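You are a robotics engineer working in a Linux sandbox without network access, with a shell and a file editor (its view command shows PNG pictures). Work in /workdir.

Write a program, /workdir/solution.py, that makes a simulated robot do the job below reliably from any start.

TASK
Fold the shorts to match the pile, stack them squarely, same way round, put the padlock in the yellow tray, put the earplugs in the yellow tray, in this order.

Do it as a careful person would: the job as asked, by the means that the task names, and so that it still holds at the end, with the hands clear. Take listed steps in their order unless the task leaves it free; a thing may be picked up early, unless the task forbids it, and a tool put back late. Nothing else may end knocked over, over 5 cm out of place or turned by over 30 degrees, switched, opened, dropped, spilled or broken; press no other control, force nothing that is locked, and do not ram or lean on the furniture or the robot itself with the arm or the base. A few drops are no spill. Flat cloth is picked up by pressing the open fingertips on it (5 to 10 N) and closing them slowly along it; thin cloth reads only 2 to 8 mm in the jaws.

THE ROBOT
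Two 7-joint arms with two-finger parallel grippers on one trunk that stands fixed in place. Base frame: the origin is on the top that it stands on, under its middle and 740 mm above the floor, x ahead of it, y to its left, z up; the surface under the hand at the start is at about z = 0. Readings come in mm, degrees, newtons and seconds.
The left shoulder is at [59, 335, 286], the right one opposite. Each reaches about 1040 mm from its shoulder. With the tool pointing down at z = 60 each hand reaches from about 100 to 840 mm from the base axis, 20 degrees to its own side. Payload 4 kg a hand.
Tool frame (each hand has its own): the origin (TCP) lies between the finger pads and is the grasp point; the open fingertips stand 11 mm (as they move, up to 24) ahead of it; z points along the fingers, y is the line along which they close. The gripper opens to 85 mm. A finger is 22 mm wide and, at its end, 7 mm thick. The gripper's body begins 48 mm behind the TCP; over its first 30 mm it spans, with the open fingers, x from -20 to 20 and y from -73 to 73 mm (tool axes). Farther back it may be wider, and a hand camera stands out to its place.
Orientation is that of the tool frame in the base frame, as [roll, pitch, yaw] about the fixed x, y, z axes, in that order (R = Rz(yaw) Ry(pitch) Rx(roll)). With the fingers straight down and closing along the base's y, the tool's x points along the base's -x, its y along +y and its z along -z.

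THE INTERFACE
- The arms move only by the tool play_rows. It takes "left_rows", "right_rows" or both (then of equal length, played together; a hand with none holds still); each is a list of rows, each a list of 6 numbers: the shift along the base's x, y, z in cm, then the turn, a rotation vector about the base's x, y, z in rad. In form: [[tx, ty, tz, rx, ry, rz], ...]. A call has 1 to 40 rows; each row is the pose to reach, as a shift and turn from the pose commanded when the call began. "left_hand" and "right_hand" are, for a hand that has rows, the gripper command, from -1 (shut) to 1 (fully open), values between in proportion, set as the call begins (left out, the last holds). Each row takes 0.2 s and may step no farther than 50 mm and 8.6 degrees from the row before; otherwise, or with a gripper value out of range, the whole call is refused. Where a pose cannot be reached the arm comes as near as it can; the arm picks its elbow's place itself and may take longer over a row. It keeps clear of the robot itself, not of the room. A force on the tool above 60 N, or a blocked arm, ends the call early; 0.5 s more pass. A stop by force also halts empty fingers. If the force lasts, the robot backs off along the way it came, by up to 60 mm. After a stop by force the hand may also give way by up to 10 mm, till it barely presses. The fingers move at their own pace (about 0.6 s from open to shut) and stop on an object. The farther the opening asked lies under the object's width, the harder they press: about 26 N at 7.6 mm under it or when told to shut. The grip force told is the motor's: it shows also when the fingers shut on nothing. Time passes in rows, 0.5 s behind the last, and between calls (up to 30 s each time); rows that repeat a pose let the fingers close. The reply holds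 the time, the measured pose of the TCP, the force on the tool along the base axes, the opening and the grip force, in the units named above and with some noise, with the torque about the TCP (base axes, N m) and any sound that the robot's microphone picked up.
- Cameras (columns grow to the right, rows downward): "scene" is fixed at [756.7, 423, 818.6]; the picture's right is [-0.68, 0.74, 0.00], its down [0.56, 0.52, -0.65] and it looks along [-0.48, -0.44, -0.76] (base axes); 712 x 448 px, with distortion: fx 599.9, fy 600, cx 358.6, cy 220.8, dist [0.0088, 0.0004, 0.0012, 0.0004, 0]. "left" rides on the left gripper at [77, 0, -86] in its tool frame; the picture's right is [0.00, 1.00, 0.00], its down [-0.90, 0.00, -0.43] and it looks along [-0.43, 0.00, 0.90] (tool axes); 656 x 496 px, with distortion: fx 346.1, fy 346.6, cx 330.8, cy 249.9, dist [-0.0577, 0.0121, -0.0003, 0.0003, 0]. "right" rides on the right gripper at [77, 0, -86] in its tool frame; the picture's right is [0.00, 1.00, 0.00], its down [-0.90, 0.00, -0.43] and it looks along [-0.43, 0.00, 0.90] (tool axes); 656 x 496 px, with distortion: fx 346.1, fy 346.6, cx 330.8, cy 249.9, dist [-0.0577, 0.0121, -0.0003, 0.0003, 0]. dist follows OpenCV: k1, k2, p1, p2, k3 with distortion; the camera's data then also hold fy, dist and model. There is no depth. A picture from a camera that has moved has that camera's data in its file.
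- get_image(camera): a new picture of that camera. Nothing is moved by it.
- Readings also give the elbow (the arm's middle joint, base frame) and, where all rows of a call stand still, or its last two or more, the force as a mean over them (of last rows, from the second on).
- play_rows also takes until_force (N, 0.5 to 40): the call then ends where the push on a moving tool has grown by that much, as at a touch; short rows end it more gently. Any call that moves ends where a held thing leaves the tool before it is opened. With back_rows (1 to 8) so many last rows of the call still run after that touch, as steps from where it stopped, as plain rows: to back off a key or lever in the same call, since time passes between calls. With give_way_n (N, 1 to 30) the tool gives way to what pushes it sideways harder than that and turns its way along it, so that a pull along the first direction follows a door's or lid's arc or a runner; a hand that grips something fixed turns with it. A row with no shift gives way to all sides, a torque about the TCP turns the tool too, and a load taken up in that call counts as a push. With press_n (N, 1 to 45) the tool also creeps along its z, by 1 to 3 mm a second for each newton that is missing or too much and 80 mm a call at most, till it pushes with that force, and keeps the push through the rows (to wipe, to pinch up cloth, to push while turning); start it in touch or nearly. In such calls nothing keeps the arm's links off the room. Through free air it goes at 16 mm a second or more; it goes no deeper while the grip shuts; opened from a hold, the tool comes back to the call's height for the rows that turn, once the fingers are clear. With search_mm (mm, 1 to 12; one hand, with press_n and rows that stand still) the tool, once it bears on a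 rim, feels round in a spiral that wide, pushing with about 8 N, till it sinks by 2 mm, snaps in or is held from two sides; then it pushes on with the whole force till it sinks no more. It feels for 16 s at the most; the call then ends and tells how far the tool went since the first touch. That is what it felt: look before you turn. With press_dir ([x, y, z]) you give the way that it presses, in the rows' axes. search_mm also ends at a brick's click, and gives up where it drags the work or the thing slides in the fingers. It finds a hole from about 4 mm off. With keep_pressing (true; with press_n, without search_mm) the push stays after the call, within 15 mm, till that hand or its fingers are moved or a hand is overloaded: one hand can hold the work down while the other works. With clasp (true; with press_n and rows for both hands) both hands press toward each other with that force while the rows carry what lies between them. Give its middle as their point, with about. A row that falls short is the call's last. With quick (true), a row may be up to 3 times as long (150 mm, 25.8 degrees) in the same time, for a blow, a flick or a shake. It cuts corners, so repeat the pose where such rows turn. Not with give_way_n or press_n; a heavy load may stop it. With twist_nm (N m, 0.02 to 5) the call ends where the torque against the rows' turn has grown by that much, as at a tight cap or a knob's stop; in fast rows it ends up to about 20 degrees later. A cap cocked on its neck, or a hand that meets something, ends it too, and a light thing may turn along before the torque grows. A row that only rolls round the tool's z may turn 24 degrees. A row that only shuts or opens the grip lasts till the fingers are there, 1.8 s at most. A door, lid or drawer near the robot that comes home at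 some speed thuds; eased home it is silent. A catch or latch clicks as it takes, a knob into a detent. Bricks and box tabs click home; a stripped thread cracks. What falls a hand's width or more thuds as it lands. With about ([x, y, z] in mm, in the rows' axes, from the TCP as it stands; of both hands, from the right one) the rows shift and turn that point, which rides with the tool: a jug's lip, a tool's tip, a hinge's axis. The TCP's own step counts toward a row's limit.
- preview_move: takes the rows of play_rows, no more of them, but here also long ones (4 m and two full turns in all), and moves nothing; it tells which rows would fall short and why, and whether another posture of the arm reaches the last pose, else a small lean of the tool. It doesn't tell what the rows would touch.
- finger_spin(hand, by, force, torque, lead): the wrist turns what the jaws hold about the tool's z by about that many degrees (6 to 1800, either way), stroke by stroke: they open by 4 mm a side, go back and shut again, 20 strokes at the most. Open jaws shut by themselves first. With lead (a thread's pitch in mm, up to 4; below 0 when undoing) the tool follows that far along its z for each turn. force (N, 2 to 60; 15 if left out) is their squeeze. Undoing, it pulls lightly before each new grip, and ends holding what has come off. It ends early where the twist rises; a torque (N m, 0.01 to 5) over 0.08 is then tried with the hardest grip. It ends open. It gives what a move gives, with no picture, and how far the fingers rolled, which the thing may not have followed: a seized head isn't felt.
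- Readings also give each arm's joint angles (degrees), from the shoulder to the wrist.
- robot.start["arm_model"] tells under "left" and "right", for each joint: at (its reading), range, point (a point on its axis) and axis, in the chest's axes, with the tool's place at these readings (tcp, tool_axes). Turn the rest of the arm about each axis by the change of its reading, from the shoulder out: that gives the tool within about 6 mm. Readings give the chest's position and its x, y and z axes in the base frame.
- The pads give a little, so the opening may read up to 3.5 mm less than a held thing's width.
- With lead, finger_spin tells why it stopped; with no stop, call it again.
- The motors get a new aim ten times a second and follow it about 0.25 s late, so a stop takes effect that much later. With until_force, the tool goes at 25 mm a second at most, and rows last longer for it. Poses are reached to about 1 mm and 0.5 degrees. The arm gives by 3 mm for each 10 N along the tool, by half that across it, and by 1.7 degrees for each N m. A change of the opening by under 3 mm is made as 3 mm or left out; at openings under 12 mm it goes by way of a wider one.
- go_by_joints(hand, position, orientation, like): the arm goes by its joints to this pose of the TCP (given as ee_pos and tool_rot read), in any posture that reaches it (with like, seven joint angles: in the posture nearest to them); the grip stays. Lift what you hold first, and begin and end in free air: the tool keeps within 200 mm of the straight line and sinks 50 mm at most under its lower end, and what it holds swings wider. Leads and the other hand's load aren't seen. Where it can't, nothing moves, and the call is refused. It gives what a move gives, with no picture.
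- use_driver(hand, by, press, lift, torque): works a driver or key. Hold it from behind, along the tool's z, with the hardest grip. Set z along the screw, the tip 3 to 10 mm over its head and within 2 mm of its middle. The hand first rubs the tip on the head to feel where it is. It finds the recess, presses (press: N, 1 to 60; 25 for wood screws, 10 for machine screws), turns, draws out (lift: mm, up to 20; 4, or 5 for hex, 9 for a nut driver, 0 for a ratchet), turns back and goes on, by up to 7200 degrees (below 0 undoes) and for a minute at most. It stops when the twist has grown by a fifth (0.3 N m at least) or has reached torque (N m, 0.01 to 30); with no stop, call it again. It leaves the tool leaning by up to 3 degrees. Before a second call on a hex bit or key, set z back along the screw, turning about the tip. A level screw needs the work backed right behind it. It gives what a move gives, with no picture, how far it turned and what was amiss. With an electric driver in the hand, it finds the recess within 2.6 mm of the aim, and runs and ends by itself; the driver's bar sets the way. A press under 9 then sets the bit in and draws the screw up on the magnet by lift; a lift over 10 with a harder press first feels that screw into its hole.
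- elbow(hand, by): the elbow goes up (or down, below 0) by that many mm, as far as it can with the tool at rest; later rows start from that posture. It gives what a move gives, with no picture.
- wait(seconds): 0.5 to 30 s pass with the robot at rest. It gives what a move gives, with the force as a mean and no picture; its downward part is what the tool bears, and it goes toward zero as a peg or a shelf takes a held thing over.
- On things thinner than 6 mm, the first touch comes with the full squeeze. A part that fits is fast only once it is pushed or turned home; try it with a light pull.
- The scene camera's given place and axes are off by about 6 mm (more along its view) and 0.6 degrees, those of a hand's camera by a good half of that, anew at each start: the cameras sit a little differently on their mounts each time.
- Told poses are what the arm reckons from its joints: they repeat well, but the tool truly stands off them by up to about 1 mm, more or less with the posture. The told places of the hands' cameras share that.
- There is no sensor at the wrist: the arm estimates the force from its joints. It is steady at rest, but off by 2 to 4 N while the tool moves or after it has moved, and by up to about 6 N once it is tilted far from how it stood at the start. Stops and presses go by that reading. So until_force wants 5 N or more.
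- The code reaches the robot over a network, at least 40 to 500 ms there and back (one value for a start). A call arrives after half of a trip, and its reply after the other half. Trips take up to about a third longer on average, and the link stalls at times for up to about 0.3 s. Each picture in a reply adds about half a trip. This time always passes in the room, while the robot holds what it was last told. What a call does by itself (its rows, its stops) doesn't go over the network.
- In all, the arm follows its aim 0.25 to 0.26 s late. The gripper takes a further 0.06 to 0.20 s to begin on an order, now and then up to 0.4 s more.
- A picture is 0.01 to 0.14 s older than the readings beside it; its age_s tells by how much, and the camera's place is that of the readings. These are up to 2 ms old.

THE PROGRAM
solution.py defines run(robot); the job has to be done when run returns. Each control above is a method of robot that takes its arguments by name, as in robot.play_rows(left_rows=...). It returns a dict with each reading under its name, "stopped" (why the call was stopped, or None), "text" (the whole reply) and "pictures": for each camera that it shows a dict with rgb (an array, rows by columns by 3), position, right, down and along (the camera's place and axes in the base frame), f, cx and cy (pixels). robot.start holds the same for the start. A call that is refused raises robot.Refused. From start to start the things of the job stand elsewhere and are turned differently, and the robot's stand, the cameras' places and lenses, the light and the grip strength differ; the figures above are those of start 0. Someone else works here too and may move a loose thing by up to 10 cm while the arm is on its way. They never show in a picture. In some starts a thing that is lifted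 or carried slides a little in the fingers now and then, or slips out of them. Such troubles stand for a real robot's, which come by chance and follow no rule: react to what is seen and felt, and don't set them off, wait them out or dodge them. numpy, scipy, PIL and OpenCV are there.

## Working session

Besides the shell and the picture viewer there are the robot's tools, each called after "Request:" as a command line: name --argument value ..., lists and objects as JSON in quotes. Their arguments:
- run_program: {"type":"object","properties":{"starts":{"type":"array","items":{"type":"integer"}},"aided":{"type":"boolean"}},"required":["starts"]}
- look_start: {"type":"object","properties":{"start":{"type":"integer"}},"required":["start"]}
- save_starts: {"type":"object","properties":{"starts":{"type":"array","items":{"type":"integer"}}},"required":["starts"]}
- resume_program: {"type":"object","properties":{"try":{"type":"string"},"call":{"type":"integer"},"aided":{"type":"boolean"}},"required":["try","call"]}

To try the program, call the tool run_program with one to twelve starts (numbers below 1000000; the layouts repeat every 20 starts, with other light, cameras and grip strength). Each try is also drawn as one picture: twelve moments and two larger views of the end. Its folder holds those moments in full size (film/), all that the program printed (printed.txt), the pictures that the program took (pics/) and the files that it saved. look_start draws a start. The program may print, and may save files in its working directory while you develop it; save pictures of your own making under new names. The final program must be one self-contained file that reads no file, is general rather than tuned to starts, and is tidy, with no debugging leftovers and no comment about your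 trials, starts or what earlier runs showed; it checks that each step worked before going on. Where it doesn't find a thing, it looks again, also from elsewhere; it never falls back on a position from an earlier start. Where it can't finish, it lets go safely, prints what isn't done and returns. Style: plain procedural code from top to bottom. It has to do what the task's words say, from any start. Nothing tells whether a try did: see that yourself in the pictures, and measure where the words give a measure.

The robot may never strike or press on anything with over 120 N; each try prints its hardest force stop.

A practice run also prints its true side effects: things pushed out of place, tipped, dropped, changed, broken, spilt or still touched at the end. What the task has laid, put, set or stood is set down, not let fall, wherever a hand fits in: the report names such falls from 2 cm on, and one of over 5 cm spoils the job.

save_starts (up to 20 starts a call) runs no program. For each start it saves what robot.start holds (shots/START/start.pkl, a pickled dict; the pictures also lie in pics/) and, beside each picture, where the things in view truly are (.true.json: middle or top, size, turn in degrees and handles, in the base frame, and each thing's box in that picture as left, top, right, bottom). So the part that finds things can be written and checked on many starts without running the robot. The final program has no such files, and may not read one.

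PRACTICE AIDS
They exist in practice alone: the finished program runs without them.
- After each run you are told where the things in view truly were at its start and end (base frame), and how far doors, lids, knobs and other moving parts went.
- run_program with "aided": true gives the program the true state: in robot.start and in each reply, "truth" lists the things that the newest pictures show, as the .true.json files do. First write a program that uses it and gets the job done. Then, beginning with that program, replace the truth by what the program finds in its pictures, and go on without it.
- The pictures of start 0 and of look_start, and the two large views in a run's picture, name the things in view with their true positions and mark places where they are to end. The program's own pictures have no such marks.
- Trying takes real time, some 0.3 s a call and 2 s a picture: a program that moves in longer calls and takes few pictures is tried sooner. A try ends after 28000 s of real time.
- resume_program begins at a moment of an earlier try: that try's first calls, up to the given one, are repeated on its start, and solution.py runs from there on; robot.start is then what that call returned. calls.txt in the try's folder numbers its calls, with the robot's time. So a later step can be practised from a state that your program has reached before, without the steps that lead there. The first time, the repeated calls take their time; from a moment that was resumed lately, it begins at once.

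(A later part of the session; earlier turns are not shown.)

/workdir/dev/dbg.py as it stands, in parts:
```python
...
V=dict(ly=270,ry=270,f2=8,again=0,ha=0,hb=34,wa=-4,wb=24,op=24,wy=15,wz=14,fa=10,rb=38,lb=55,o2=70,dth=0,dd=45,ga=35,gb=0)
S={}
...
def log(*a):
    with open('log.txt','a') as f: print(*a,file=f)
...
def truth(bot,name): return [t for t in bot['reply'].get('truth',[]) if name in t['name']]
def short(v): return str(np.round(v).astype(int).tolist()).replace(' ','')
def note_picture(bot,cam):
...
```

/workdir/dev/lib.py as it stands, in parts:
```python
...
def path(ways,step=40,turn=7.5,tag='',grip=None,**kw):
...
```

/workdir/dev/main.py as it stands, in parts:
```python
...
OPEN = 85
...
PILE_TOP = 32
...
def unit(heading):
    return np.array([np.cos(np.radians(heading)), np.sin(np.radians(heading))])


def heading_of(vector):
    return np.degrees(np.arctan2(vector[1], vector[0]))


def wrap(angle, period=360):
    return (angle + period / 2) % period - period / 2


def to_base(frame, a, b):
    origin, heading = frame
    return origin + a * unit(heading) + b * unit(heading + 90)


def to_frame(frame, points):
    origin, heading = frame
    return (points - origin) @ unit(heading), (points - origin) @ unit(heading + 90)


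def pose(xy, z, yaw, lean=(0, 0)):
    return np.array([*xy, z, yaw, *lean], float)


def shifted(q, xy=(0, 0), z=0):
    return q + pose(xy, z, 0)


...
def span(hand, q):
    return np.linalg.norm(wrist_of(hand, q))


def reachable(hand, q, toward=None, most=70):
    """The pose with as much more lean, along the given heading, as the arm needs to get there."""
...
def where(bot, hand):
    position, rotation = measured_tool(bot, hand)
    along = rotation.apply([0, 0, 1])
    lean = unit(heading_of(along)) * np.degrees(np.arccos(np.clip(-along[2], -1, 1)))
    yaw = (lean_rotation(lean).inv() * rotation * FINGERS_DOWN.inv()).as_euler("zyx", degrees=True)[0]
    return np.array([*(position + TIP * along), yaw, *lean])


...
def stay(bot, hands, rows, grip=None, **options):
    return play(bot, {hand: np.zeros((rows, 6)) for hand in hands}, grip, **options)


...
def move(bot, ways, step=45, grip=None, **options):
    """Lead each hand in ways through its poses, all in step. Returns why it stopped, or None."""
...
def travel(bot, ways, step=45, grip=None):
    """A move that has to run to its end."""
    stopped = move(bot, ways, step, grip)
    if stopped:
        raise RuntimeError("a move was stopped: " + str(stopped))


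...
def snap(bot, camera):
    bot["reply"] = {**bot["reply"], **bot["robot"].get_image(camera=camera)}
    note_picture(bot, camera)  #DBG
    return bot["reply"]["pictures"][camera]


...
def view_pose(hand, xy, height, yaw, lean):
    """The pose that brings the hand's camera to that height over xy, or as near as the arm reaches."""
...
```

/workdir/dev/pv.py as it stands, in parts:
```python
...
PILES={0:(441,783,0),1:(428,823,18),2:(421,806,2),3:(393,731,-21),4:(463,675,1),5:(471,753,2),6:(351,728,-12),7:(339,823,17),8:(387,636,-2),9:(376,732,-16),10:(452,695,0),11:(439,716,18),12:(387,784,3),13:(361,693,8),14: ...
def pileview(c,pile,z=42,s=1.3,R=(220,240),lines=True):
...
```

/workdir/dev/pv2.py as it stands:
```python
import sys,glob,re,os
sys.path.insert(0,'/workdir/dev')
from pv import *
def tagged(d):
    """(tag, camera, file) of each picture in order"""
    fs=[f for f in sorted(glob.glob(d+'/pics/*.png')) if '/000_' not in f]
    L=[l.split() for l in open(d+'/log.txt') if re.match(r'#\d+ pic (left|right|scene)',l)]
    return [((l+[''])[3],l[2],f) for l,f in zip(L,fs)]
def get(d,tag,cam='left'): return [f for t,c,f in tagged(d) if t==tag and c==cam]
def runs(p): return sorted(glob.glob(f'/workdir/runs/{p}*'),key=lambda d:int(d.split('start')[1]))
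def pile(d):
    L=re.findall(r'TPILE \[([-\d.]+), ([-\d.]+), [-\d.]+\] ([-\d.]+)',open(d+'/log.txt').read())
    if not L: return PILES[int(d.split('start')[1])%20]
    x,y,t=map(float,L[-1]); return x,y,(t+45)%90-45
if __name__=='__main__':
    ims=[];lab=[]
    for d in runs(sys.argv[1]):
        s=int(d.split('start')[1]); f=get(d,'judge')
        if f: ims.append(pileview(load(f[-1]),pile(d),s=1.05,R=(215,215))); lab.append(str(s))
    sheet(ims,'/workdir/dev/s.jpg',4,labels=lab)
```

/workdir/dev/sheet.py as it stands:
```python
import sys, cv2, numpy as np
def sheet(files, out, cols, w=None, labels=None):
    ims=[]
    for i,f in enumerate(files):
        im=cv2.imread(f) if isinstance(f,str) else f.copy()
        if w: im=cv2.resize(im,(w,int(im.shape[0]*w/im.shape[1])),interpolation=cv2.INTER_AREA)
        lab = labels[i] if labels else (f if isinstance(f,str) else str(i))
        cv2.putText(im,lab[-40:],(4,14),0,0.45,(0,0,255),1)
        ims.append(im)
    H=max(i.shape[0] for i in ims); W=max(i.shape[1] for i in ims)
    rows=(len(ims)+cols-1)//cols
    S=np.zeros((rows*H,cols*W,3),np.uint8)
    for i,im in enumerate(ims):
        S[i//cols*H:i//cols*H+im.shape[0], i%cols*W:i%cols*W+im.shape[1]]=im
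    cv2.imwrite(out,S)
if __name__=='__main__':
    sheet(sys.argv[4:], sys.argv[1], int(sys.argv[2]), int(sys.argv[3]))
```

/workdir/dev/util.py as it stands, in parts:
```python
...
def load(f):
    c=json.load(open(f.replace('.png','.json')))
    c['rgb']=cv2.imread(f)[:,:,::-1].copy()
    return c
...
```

View /workdir/dev/s.jpg

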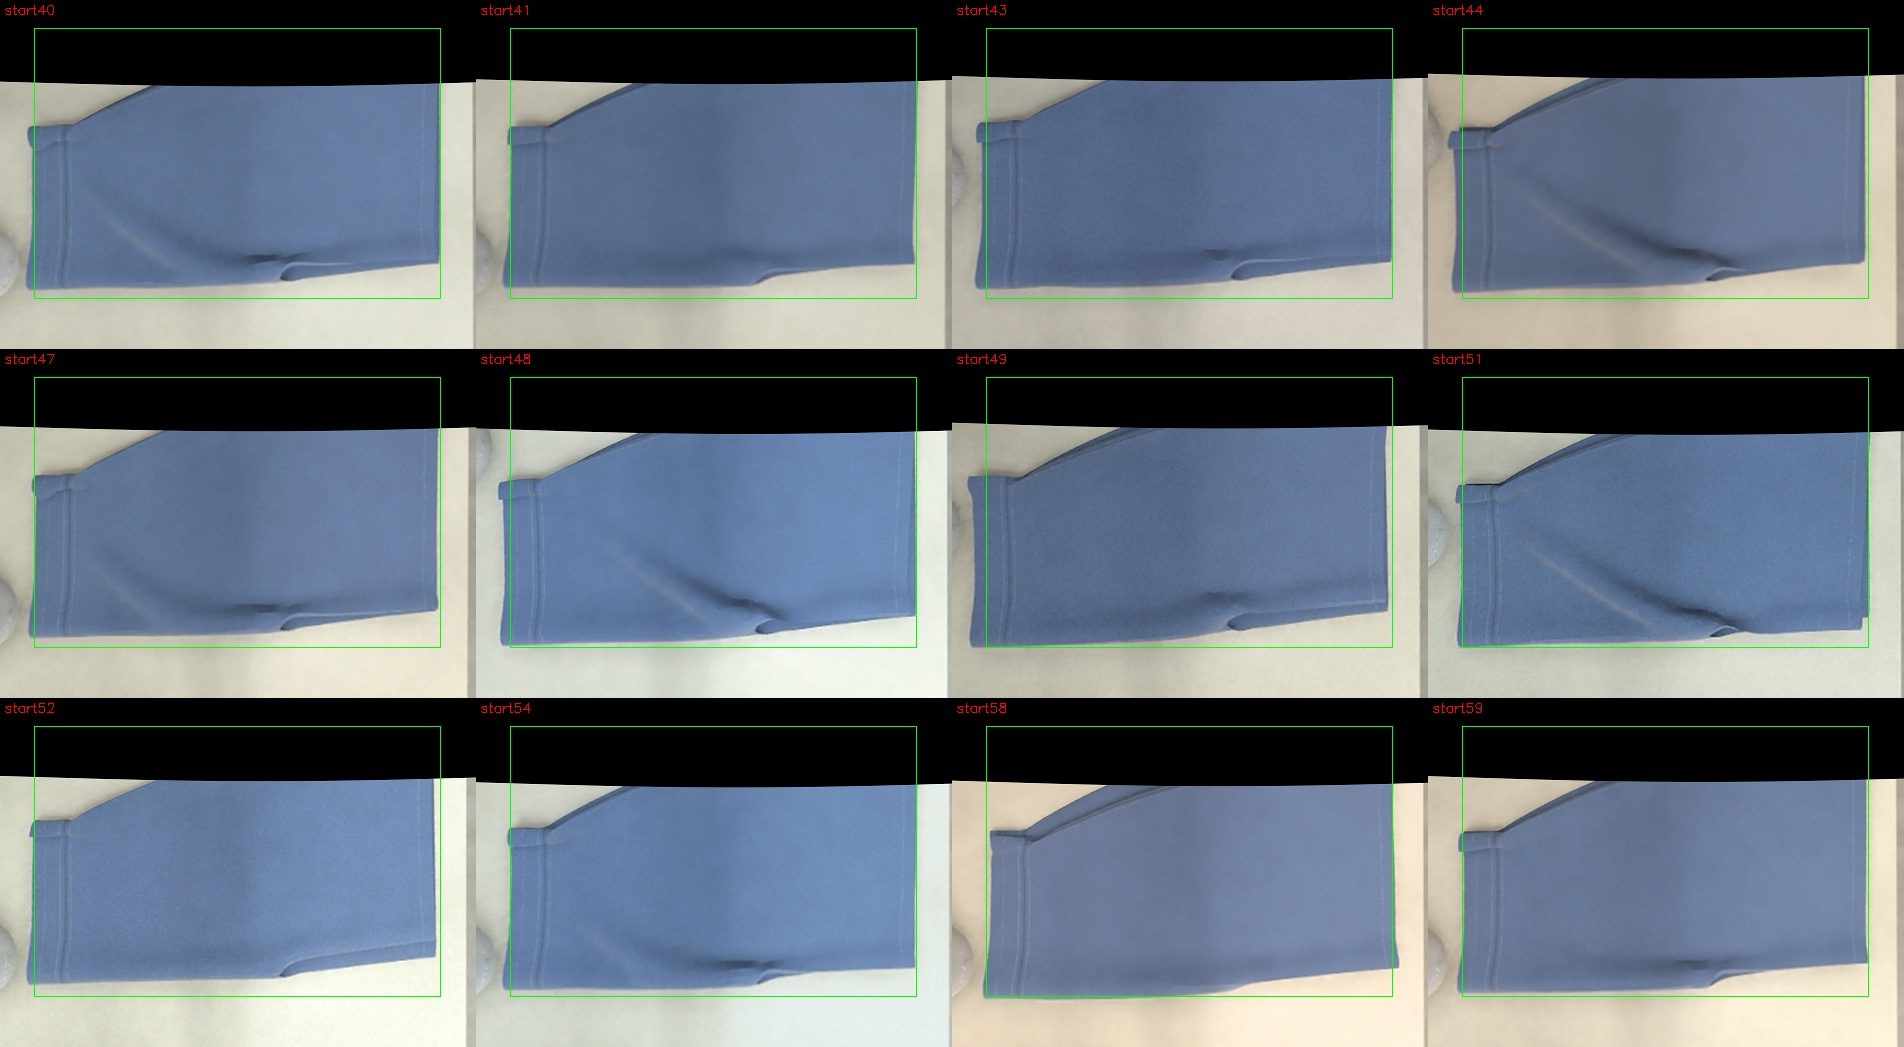

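```bash
cd /workdir; python3 - <<'E'
import sys; sys.path.insert(0,'/workdir/dev')
from pv2 import *
ims=[];lab=[]
for d in runs('014'):
    s=int(d.split('start')[1]); f=get(d,'judge')[-1]
    c=load(f); p=pile(d)
    im=pileview(c,p,s=1.0,R=(200,200),lines=False).astype('f4')
    im=(im/255)**(1/.75)*255
    im=cv2.GaussianBlur(im,(0,0),1.5)
    r=np.log((im[...,2]+1)/(im[...,1]+1)); r-=np.median(r[150:250,150:250])
    g=np.clip(128+r*900,0,255).astype('u1')
    ims.append(cv2.applyColorMap(g,cv2.COLORMAP_JET)); lab.append(str(s))
sheet(ims,'/workdir/dev/s.jpg',4,labels=lab)
ims=[];lab=[]
for s in (44,47,52,58):
    d=f'/workdir/runs/014_start{s}'
    ims.append(cv2.imread(d+'/film/11_'+[f for f in os.listdir(d+'/film') if f.startswith('11_')][0][3:])); lab.append(str(s))
print([i.shape for i in ims])
sheet(ims,'/workdir/dev/s2.jpg',2,labels=lab)
E
```

```text
[(400, 640, 3), (400, 640, 3), (400, 640, 3), (400, 640, 3)]
```

View /workdir/dev/s.jpg

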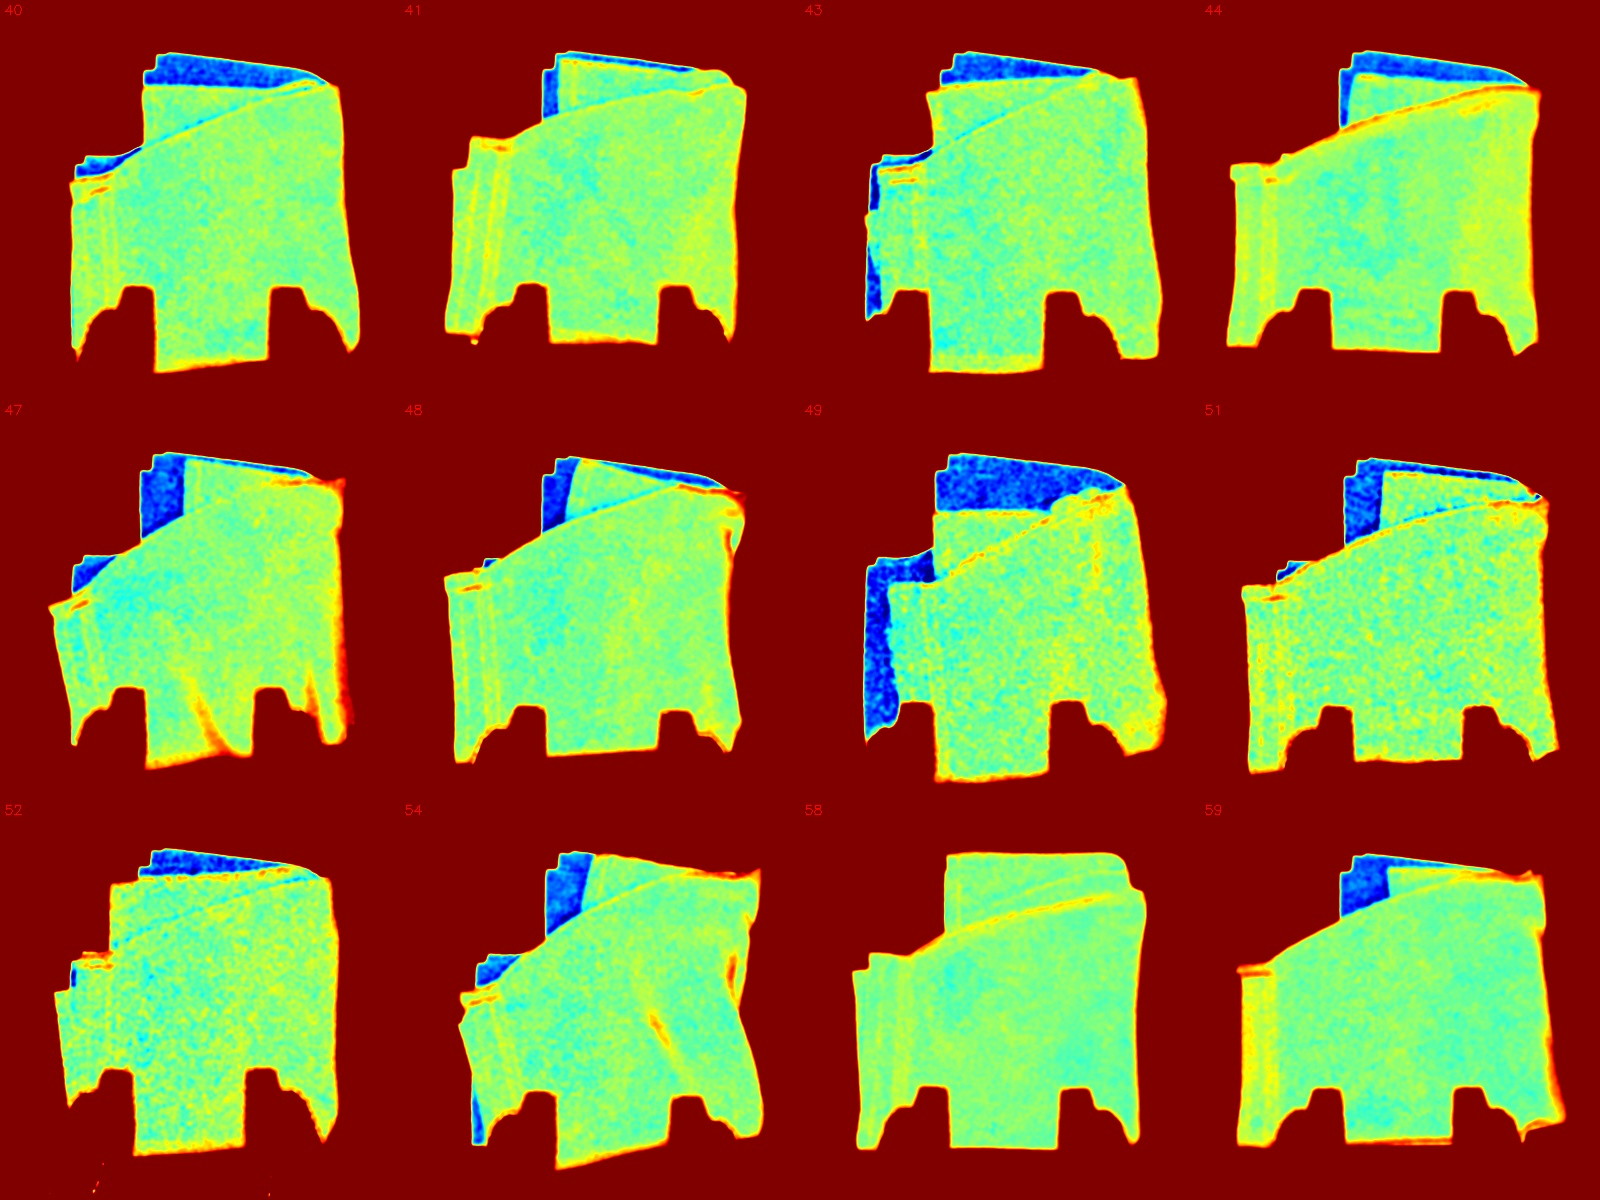

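View /workdir/runs/014_start58/film.png

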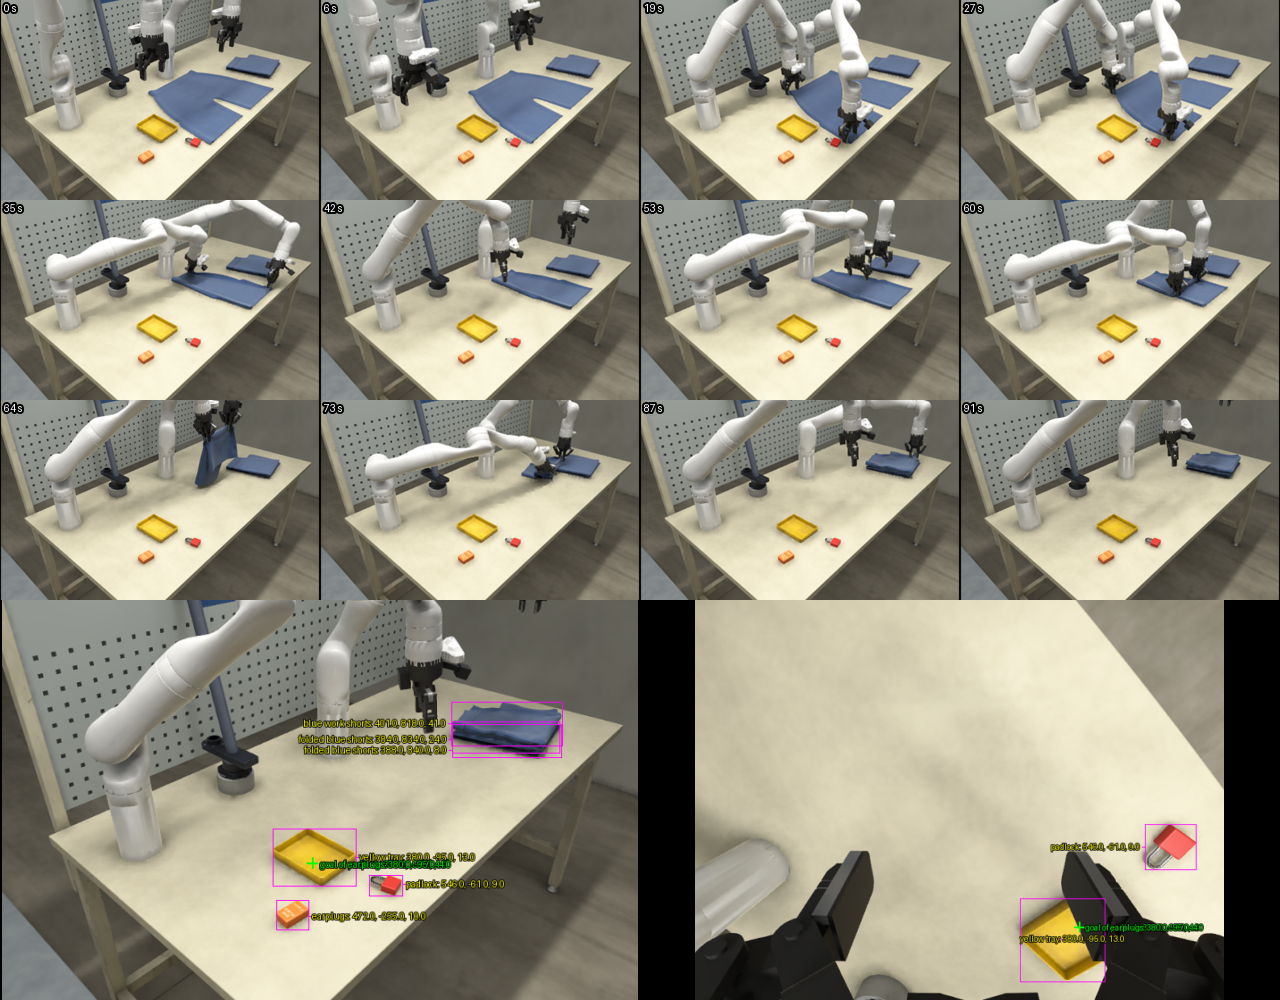

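```bash
cd /workdir; tail -5 runs/014_start47/calls.txt | cut -c1-200; tail -3 runs/014_start52/calls.txt | cut -c1-200; tail -12 runs/014_start47/log.txt | cut -c1-250
cat > dev/exp.py <<'E'

def tpile(bot):
    t=[t for t in truth(bot,'folded') if t['centre'][2]>16][0]
    return (np.array(t['centre'][:2]),wrap(t['yaw'],90))
def look(bot,f,tag='judge'):
    travel(bot,{'left':view_pose('left',to_base(f,0,-20),520,f[1]+270,12)},grip=OPEN); S['tag']=tag; snap(bot,'left')
    for t in truth(bot,'work shorts'):
        P=[np.array([*to_frame(f,np.array(p[:2])),p[2]]) for p in t['own_corners']+[t['neck']]]
        line=['JUDGE',*[short(p) for p in P],'top',t['top_z'],'corners',*[short(to_frame(f,np.array(p[:2]))) for p in t['corners']],'pile',short(tpile(bot)[0]),tpile(bot)[1]]
        log(*line); print(*line)
    return P
def nudge(bot,f,p,d,force=6,grip=0,yaw=270):
    q=reachable('left',pose(to_base(f,*p),PILE_TOP+18,f[1]+yaw))
    travel(bot,{'left':[shifted(q,z=50),q]},step=35,grip=grip)
    stay(bot,['left'],5,press_n=force,press_dir=[0,0,-1])
    q=where(bot,'left')
    move(bot,{'left':shifted(q,to_base((0,f[1]),*d))},step=5,press_n=force,press_dir=[0,0,-1])
    print('nudge',p,d,force,'z',q[2].round(1),where(bot,'left')[2].round(1),bot['reply']['left_force'])
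    travel(bot,{'left':shifted(where(bot,'left'),z=60)},step=20)
def run(robot):
    bot = {"robot": robot, "reply": robot.start}
    S['n']=0; open('log.txt','w').close(); V['peek']=''
    note_picture(bot,'start'); f=tpile(bot)
    exp(bot,f)
E
cat > dev/e1.py <<'E'
def exp(bot,f):
    P=look(bot,f)
    nudge(bot,f,P[3][:2]+[25,-25],(8,40))
    P=look(bot,f)
    nudge(bot,f,P[1][:2]+[25,-22],(-30,15))
    P=look(bot,f)
    nudge(bot,f,P[4][:2]+[25,30],(-20,0))
    P=look(bot,f)
E
cat dev/main.py dev/dbg.py dev/exp.py dev/e1.py > solution.py
```

```text
50 92.6 s get_image
51 93.9 s play_rows
52 95.8 s play_rows
53 99.2 s play_rows
54 99.4 s get_image
51 91.5 s play_rows
52 94.5 s play_rows
53 94.7 s get_image
#47 t85.1 fold_onto_pile r [427.6,528.7,109.1] [-73,8,46] F[0.4,1.2,2.8] o30.4 g0.0 j[53,76,-44,33,37,34,35] e[310,-9,391]
#48 t87.9 fold_onto_pile r [450.0,197.9,251.3] [-135,0,10] F[-0.6,0.8,1.4] o85.3 g0.0 j[38,48,-34,46,19,82,-16] e[307,-141,570]
#49 t92.4 fold_onto_pile l [418.0,944.7,45.4] [-163,1,1] F[0.4,-2.4,-0.6] o7.3 g21.4 j[-58,69,8,32,-8,78,45] e[264,666,436]
#50 pic left drag
   TRUTH [377,800,42] [[308,938,34],[287,952,46],[205,756,32],[199,768,53]] 87 [284,611,34]
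   TPILE [339.0, 824.0, 24.0] 107.0
#51 t93.9 fold_onto_pile l [418.5,945.1,46.5] [-163,1,2] F[2.3,-0.3,-0.8] o29.9 g0.1 j[-58,69,8,32,-8,78,45] e[264,665,437]
#52 t95.8 fold_onto_pile l [410.8,968.2,115.9] [-163,3,6] F[3.0,-0.6,-0.5] o29.9 g0.1 j[-59,63,8,32,-8,78,47] e[248,656,474]
#53 t99.2 judge l [348.7,797.2,391.6] [-73,-6,19] F[0.5,0.0,0.5] o29.9 g0.1 j[-28,25,36,62,0,84,-47] e[219,420,665]
#54 pic left judge
   TRUTH [377,800,42] [[308,938,34],[287,952,45],[205,756,32],[199,769,53]] 85 [284,611,33]
JUDGE [4,118,34] [-12,138,45] [-148,-26,32] [-150,-12,53] [-115,-188,33] [29,-34,42] top 85.0 corners [-154,-6] [-111,-193] [153,-130] [153,124]
```

Request:
resume_program --try "014_start47" --call 54 --aided true

```text
start 47: the program ran to its end; ended at 134 s after 20 calls; force stops 0; side effects: none; picture: runs/015_start47/film.png
truly, at the start (base frame, mm): blue work shorts middle [372.0, 295.0, 3.0], its own corners (two of the hem, then the upper outer ends) [[610.0, -22.0, 7.0], [610.0, 612.0, 7.0], [130.0, 493.0, 7.0], [131.0, 100.0, 11.0]], the middle of its top edge [130.0, 295.0, 2.0], 100% lying open; padlock middle [563.0, -235.0, 9.0], turned 135.0 degrees; issue tray top [380.0, -95.0, 4.0], turned 90.0 degrees; earplugs middle [583.0, -117.0, 10.0], turned 100.0 degrees; yellow tray middle [380.0, -95.0, 13.0], turned 90.0 degrees
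truly, at the end (base frame, mm): blue work shorts middle [372.0, 802.0, 42.0], its own corners (two of the hem, then the upper outer ends) [[307.0, 939.0, 34.0], [272.0, 950.0, 34.0], [204.0, 756.0, 32.0], [188.0, 785.0, 44.0]], the middle of its top edge [268.0, 622.0, 34.0], 32% lying open; padlock middle [563.0, -235.0, 9.0], turned 135.0 degrees; issue tray top [380.0, -95.0, 4.0], turned 90.0 degrees; earplugs middle [583.0, -117.0, 10.0], turned 100.0 degrees; yellow tray middle [380.0, -95.0, 13.0], turned 90.0 degrees; folded blue shorts middle [339.0, 824.0, 24.0], turned 107.0 degrees; folded blue shorts middle [342.0, 831.0, 8.0], turned 105.0 degrees
JUDGE [4,118,34] [-12,138,45] [-148,-26,32] [-150,-12,53] [-115,-188,33] top 85.0 corners [-154,-6] [-111,-193] [153,-130] [153,124] pile [339,824] 17.0
nudge [-124.96310959  -36.66472292] (8, 40) 6 z 39.9 36.6 [1.3, -4.7, 3.8]
JUDGE [4,119,34] [-12,139,45] [-148,-25,33] [-151,5,49] [-119,-173,41] top 85.0 corners [-152,8] [-114,-186] [153,-130] [154,123] pile [339,824] 17.0
nudge [ 12.9881026  116.56664216] (-30, 15) 6 z 37.7 35.6 [6.4, -3.0, 6.5]
JUDGE [3,119,34] [-27,140,34] [-148,-25,33] [-152,5,48] [-119,-174,41] top 87.0 corners [-154,7] [-114,-186] [151,-128] [150,126] pile [339,824] 17.0
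nudge [ -94.01391227 -143.79783855] (-20, 0) 6 z 39.4 39.1 [4.0, -0.5, 5.9]
JUDGE [3,119,34] [-27,140,34] [-149,-26,32] [-156,7,44] [-127,-172,34] top 86.0 corners [-156,8] [-122,-180] [151,-128] [150,126] pile [339,824] 17.0
```

```bash
cd /workdir; cat dev/off.py; cat > dev/t2.py <<'E'
import sys; sys.path.insert(0,'/workdir/dev'); sys.path.insert(0,'/workdir')
from pv import PILES
import numpy as np, solution as s
for k,(x,y,t) in PILES.items():
    out=[]
    f=(np.array([x,y],float),t)
    for most,top,inset in ((45,705,38),(65,705,38),(65,725,30),(75,725,30)):
        s.WRIST_SPAN=(300,top)
        goal=s.to_base(f,105,-156+inset); dg=s.unit(t+45)
        for short in range(0,500,5):
            l=goal-short*dg
            if s.span('right',s.reachable('right',s.pose(l,25 if short>40 else 45,t+270),s.heading_of(l-[60,-335]),most))<=top: break
        out.append(f"{short:4d} {(l[0]-190)/np.cos(np.radians(t)):4.0f}")
    print(f"{k:2d} {x} {y} {t:3d} |",' |'.join(out))
import pickle
st=pickle.load(open('/workdir/shots/0/start.pkl','rb')) if __import__('os').path.exists('/workdir/shots/0/start.pkl') else pickle.load(open('/workdir/shots/100/start.pkl','rb'))
for j in st['arm_model']['right']['joints'] if 'joints' in st['arm_model']['right'] else st['arm_model']['right'].items(): print(j)
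E
python3 dev/t2.py; grep -h "fold_onto_pile\|carry" runs/014_start58/log.txt | cut -c1-330
```

```text
import sys,glob,json,pickle
sys.path.insert(0,'/workdir/dev'); sys.path.insert(0,'/workdir')
import solution as s, numpy as np, cv2
from pv2 import *
s.log=print
def L(f):
    c=load(f)
    for k in('position','right','down','along'): c[k]=np.array(c[k])
    return c
 0 441 783   0 |  185  225 | 125  268 |  95  289 |  85  296
 1 428 823  18 |  255  272 | 195  301 | 170  315 | 160  320
 2 421 806   2 |  205  200 | 145  241 | 115  262 | 105  269
 3 393 731 -21 |   85  194 |   0  277 |   0  274 |   0  274
 4 463 675   1 |   95  314 |  35  356 |   5  377 |   0  380
 5 471 753   2 |  175  271 | 115  312 |  85  333 |  75  339
 6 351 728 -12 |   75  180 |   0  245 |   0  243 |   0  243
 7 339 823  17 |  215  191 | 160  218 | 135  233 | 125  238
 8 387 636  -2 |   15  287 |   0  298 |   0  298 |   0  298
 9 376 732 -16 |   80  192 |   5  260 |   0  262 |   0  262
10 452 695   0 |  105  293 |  45  335 |  15  356 |   5  363
11 439 716  18 |  160  329 | 105  355 |  80  370 |  70  374
12 387 784   3 |  170  195 | 110  235 |  80  255 |  70  262
13 361 693   8 |   80  246 |  20  282 |   0  295 |   0  295
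14 397 779   7 |  175  219 | 115  257 |  90  273 |  80  279
15 431 793   4 |  200  223 | 140  263 | 110  283 | 100  290
16 391 809   8 |  205  200 | 145  236 | 120  253 | 110  259
17 437 727  20 |  175  332 | 120  357 |  95  371 |  85  375
18 383 833  12 |  230  199 | 175  230 | 145  248 | 140  251
19 392 800   5 |  190  195 | 130  234 | 105  251 |  95  257
('at', [1.18, 20.19, -35.73, 87.45, 11.94, 76.21, 141.83])
('range', [[-175.0, 175.0], [-126.0, 126.0], [-175.0, 175.0], [2.0, 145.0], [-175.0, 175.0], [-117.0, 117.0], [-175.0, 175.0]])
('point', [[60.0, -330.0, -128.3], [60.1, -335.4, 0.0], [132.8, -340.2, 197.5], [201.8, -333.6, 396.2], [357.5, -203.6, 347.9], [438.4, -140.0, 322.7], [438.2, -139.7, 155.2]])
('axis', [[0.0, 0.0, 1.0], [-0.0207, 0.9998, 0.0], [-0.3451, -0.0071, -0.9386], [-0.5648, 0.8002, 0.2016], [-0.7643, -0.5994, 0.2381], [-0.617, 0.787, 0.0006], [0.0001, -0.0007, 1.0]])
('slides', [False, False, False, False, False, False, False])
('tcp', [438.2, -139.6, 13.2])
('tool_axes', [[-1.0, 0.0012, 0.0001], [0.0012, 1.0, 0.0007], [-0.0001, 0.0007, -1.0]])
#31 t53.0 fold_onto_pile r [414.6,332.3,99.2] [-90,2,12] F[-1.4,0.1,0.2] o85.1 g0.0 j[49,69,-45,35,40,74,17] e[318,-39,443] | l [414.2,531.2,99.7] [-90,0,0] F[1.2,-1.0,2.3] o85.1 g0.1 j[-38,28,-12,109,8,44,-68] e[210,456,658]
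#37 t63.9 carry l [329.4,527.5,295.2] [-90,0,0] F[2.3,-3.1,-0.5] o8.3 g19.8 j[-44,5,-8,100,1,76,-54] e[80,356,704] | r [331.5,326.4,286.4] [-90,3,18] F[-2.0,1.8,-3.0] o9.3 g37.8 j[51,51,-48,40,36,80,10] e[269,-82,553]
#40 t66.9 carry l [150.4,702.7,303.6] [-79,0,0] F[3.0,-6.5,-0.1] o8.3 g19.4 j[-71,11,7,91,-1,79,-24] e[81,405,699] | r [189.1,508.8,303.0] [-78,7,38] F[-3.3,3.2,-2.2] o9.3 g37.1 j[70,56,-45,36,47,59,4] e[185,-7,525]
#41 t68.0 fold_onto_pile l [150.4,702.7,303.5] [-79,0,0] F[3.0,-6.3,0.0] o8.3 g19.4 j[-71,11,7,91,-1,79,-24] e[81,405,699] | r [188.6,508.8,302.9] [-78,7,38] F[-3.4,3.3,-2.7] o9.3 g36.9 j[70,56,-45,36,47,59,4] e[184,-7,525]
#43 t73.1 carry l [337.0,740.1,47.7] [-79,0,0] F[-0.7,-7.2,4.5] o8.3 g20.1 j[-53,41,4,95,-3,44,-43] e[218,554,605] | r [375.3,547.9,49.0] [-78,8,46] F[-3.3,4.9,-0.8] o9.3 g37.7 j[56,80,-45,36,49,28,18] e[296,10,359]
#45 t75.5 fold_onto_pile r [373.5,549.6,50.4] [-78,8,45] F[-3.3,-1.2,0.1] o30.1 g0.2 j[56,80,-45,36,49,28,18] e[294,11,360]
#46 t77.6 fold_onto_pile r [412.8,532.4,107.5] [-78,8,45] F[-2.5,-0.5,-0.4] o30.1 g0.1 j[53,77,-49,34,46,34,25] e[312,-9,385]
#47 t80.2 fold_onto_pile r [450.3,194.4,249.6] [-135,0,10] F[-2.4,-1.4,-1.9] o85.1 g0.0 j[35,49,-43,47,27,82,-20] e[321,-153,564]
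#48 t84.8 fold_onto_pile l [466.4,937.1,46.5] [-78,3,4] F[-2.5,-3.9,3.9] o8.3 g20.4 j[-55,69,6,32,-6,74,-44] e[281,655,435]
#50 t86.7 fold_onto_pile l [466.1,936.7,47.2] [-78,3,4] F[-0.7,-0.6,1.0] o30.4 g0.1 j[-55,69,6,31,-6,75,-44] e[281,655,435]
#51 t88.8 fold_onto_pile l [501.6,945.3,114.1] [-78,7,10] F[-0.3,-0.2,-0.2] o30.4 g0.1 j[-53,63,6,34,-6,71,-45] e[280,632,478]
```

```bash
cd /workdir; cat > dev/e1.py <<'E'
def exp(bot,f):
    travel(bot,{'left':view_pose('left',to_base(f,-130,-110),150,f[1]+270,30)},grip=OPEN); snap(bot,'left')
    travel(bot,{'left':view_pose('left',to_base(f,110,-260),170,f[1]+270,40)},grip=OPEN); snap(bot,'left')
    travel(bot,{'left':[pose(to_base(f,0,-100),200,f[1]+270),view_pose('left',to_base(f,-110,0),190,f[1]+180,0)]},grip=OPEN); snap(bot,'left')
    travel(bot,{'left':[view_pose('left',to_base(f,220,0),220,f[1]+180,-15)]},grip=OPEN); snap(bot,'left')
E
cat dev/main.py dev/dbg.py dev/exp.py dev/e1.py > solution.py
```

```text
(no output)
```

Request:
resume_program --try "014_start47" --call 54 --aided true

```text
start 47: the program ran to its end; ended at 114 s after 8 calls; force stops 0; side effects: none; picture: runs/016_start47/film.png
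truly, at the start (base frame, mm): blue work shorts middle [372.0, 295.0, 3.0], its own corners (two of the hem, then the upper outer ends) [[610.0, -22.0, 7.0], [610.0, 612.0, 7.0], [130.0, 493.0, 7.0], [131.0, 100.0, 11.0]], the middle of its top edge [130.0, 295.0, 2.0], 100% lying open; padlock middle [563.0, -235.0, 9.0], turned 135.0 degrees; issue tray top [380.0, -95.0, 4.0], turned 90.0 degrees; earplugs middle [583.0, -117.0, 10.0], turned 100.0 degrees; yellow tray middle [380.0, -95.0, 13.0], turned 90.0 degrees
truly, at the end (base frame, mm): blue work shorts middle [419.0, 779.0, 38.0], its own corners (two of the hem, then the upper outer ends) [[304.0, 931.0, 33.0], [282.0, 939.0, 40.0], [280.0, 658.0, 35.0], [337.0, 641.0, 65.0]], the middle of its top edge [449.0, 568.0, 9.0], 31% lying open; padlock middle [563.0, -235.0, 9.0], turned 135.0 degrees; issue tray top [380.0, -95.0, 4.0], turned 90.0 degrees; earplugs middle [583.0, -117.0, 10.0], turned 100.0 degrees; folded blue shorts middle [349.0, 823.0, 24.0], turned 114.0 degrees; folded blue shorts middle [343.0, 830.0, 8.0], turned 105.0 degrees; yellow tray middle [380.0, -95.0, 13.0], turned 90.0 degrees
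```

```bash
cd /workdir; ls runs/016*/pics/*.png; python3 dev/sheet.py dev/s.jpg 2 800 $(ls runs/016*/pics/*_left.png | tail -4)
```

```text
runs/016_start47/pics/071_left.png
runs/016_start47/pics/073_left.png
runs/016_start47/pics/076_left.png
runs/016_start47/pics/078_left.png
runs/016_start47/pics/081_left.png
```

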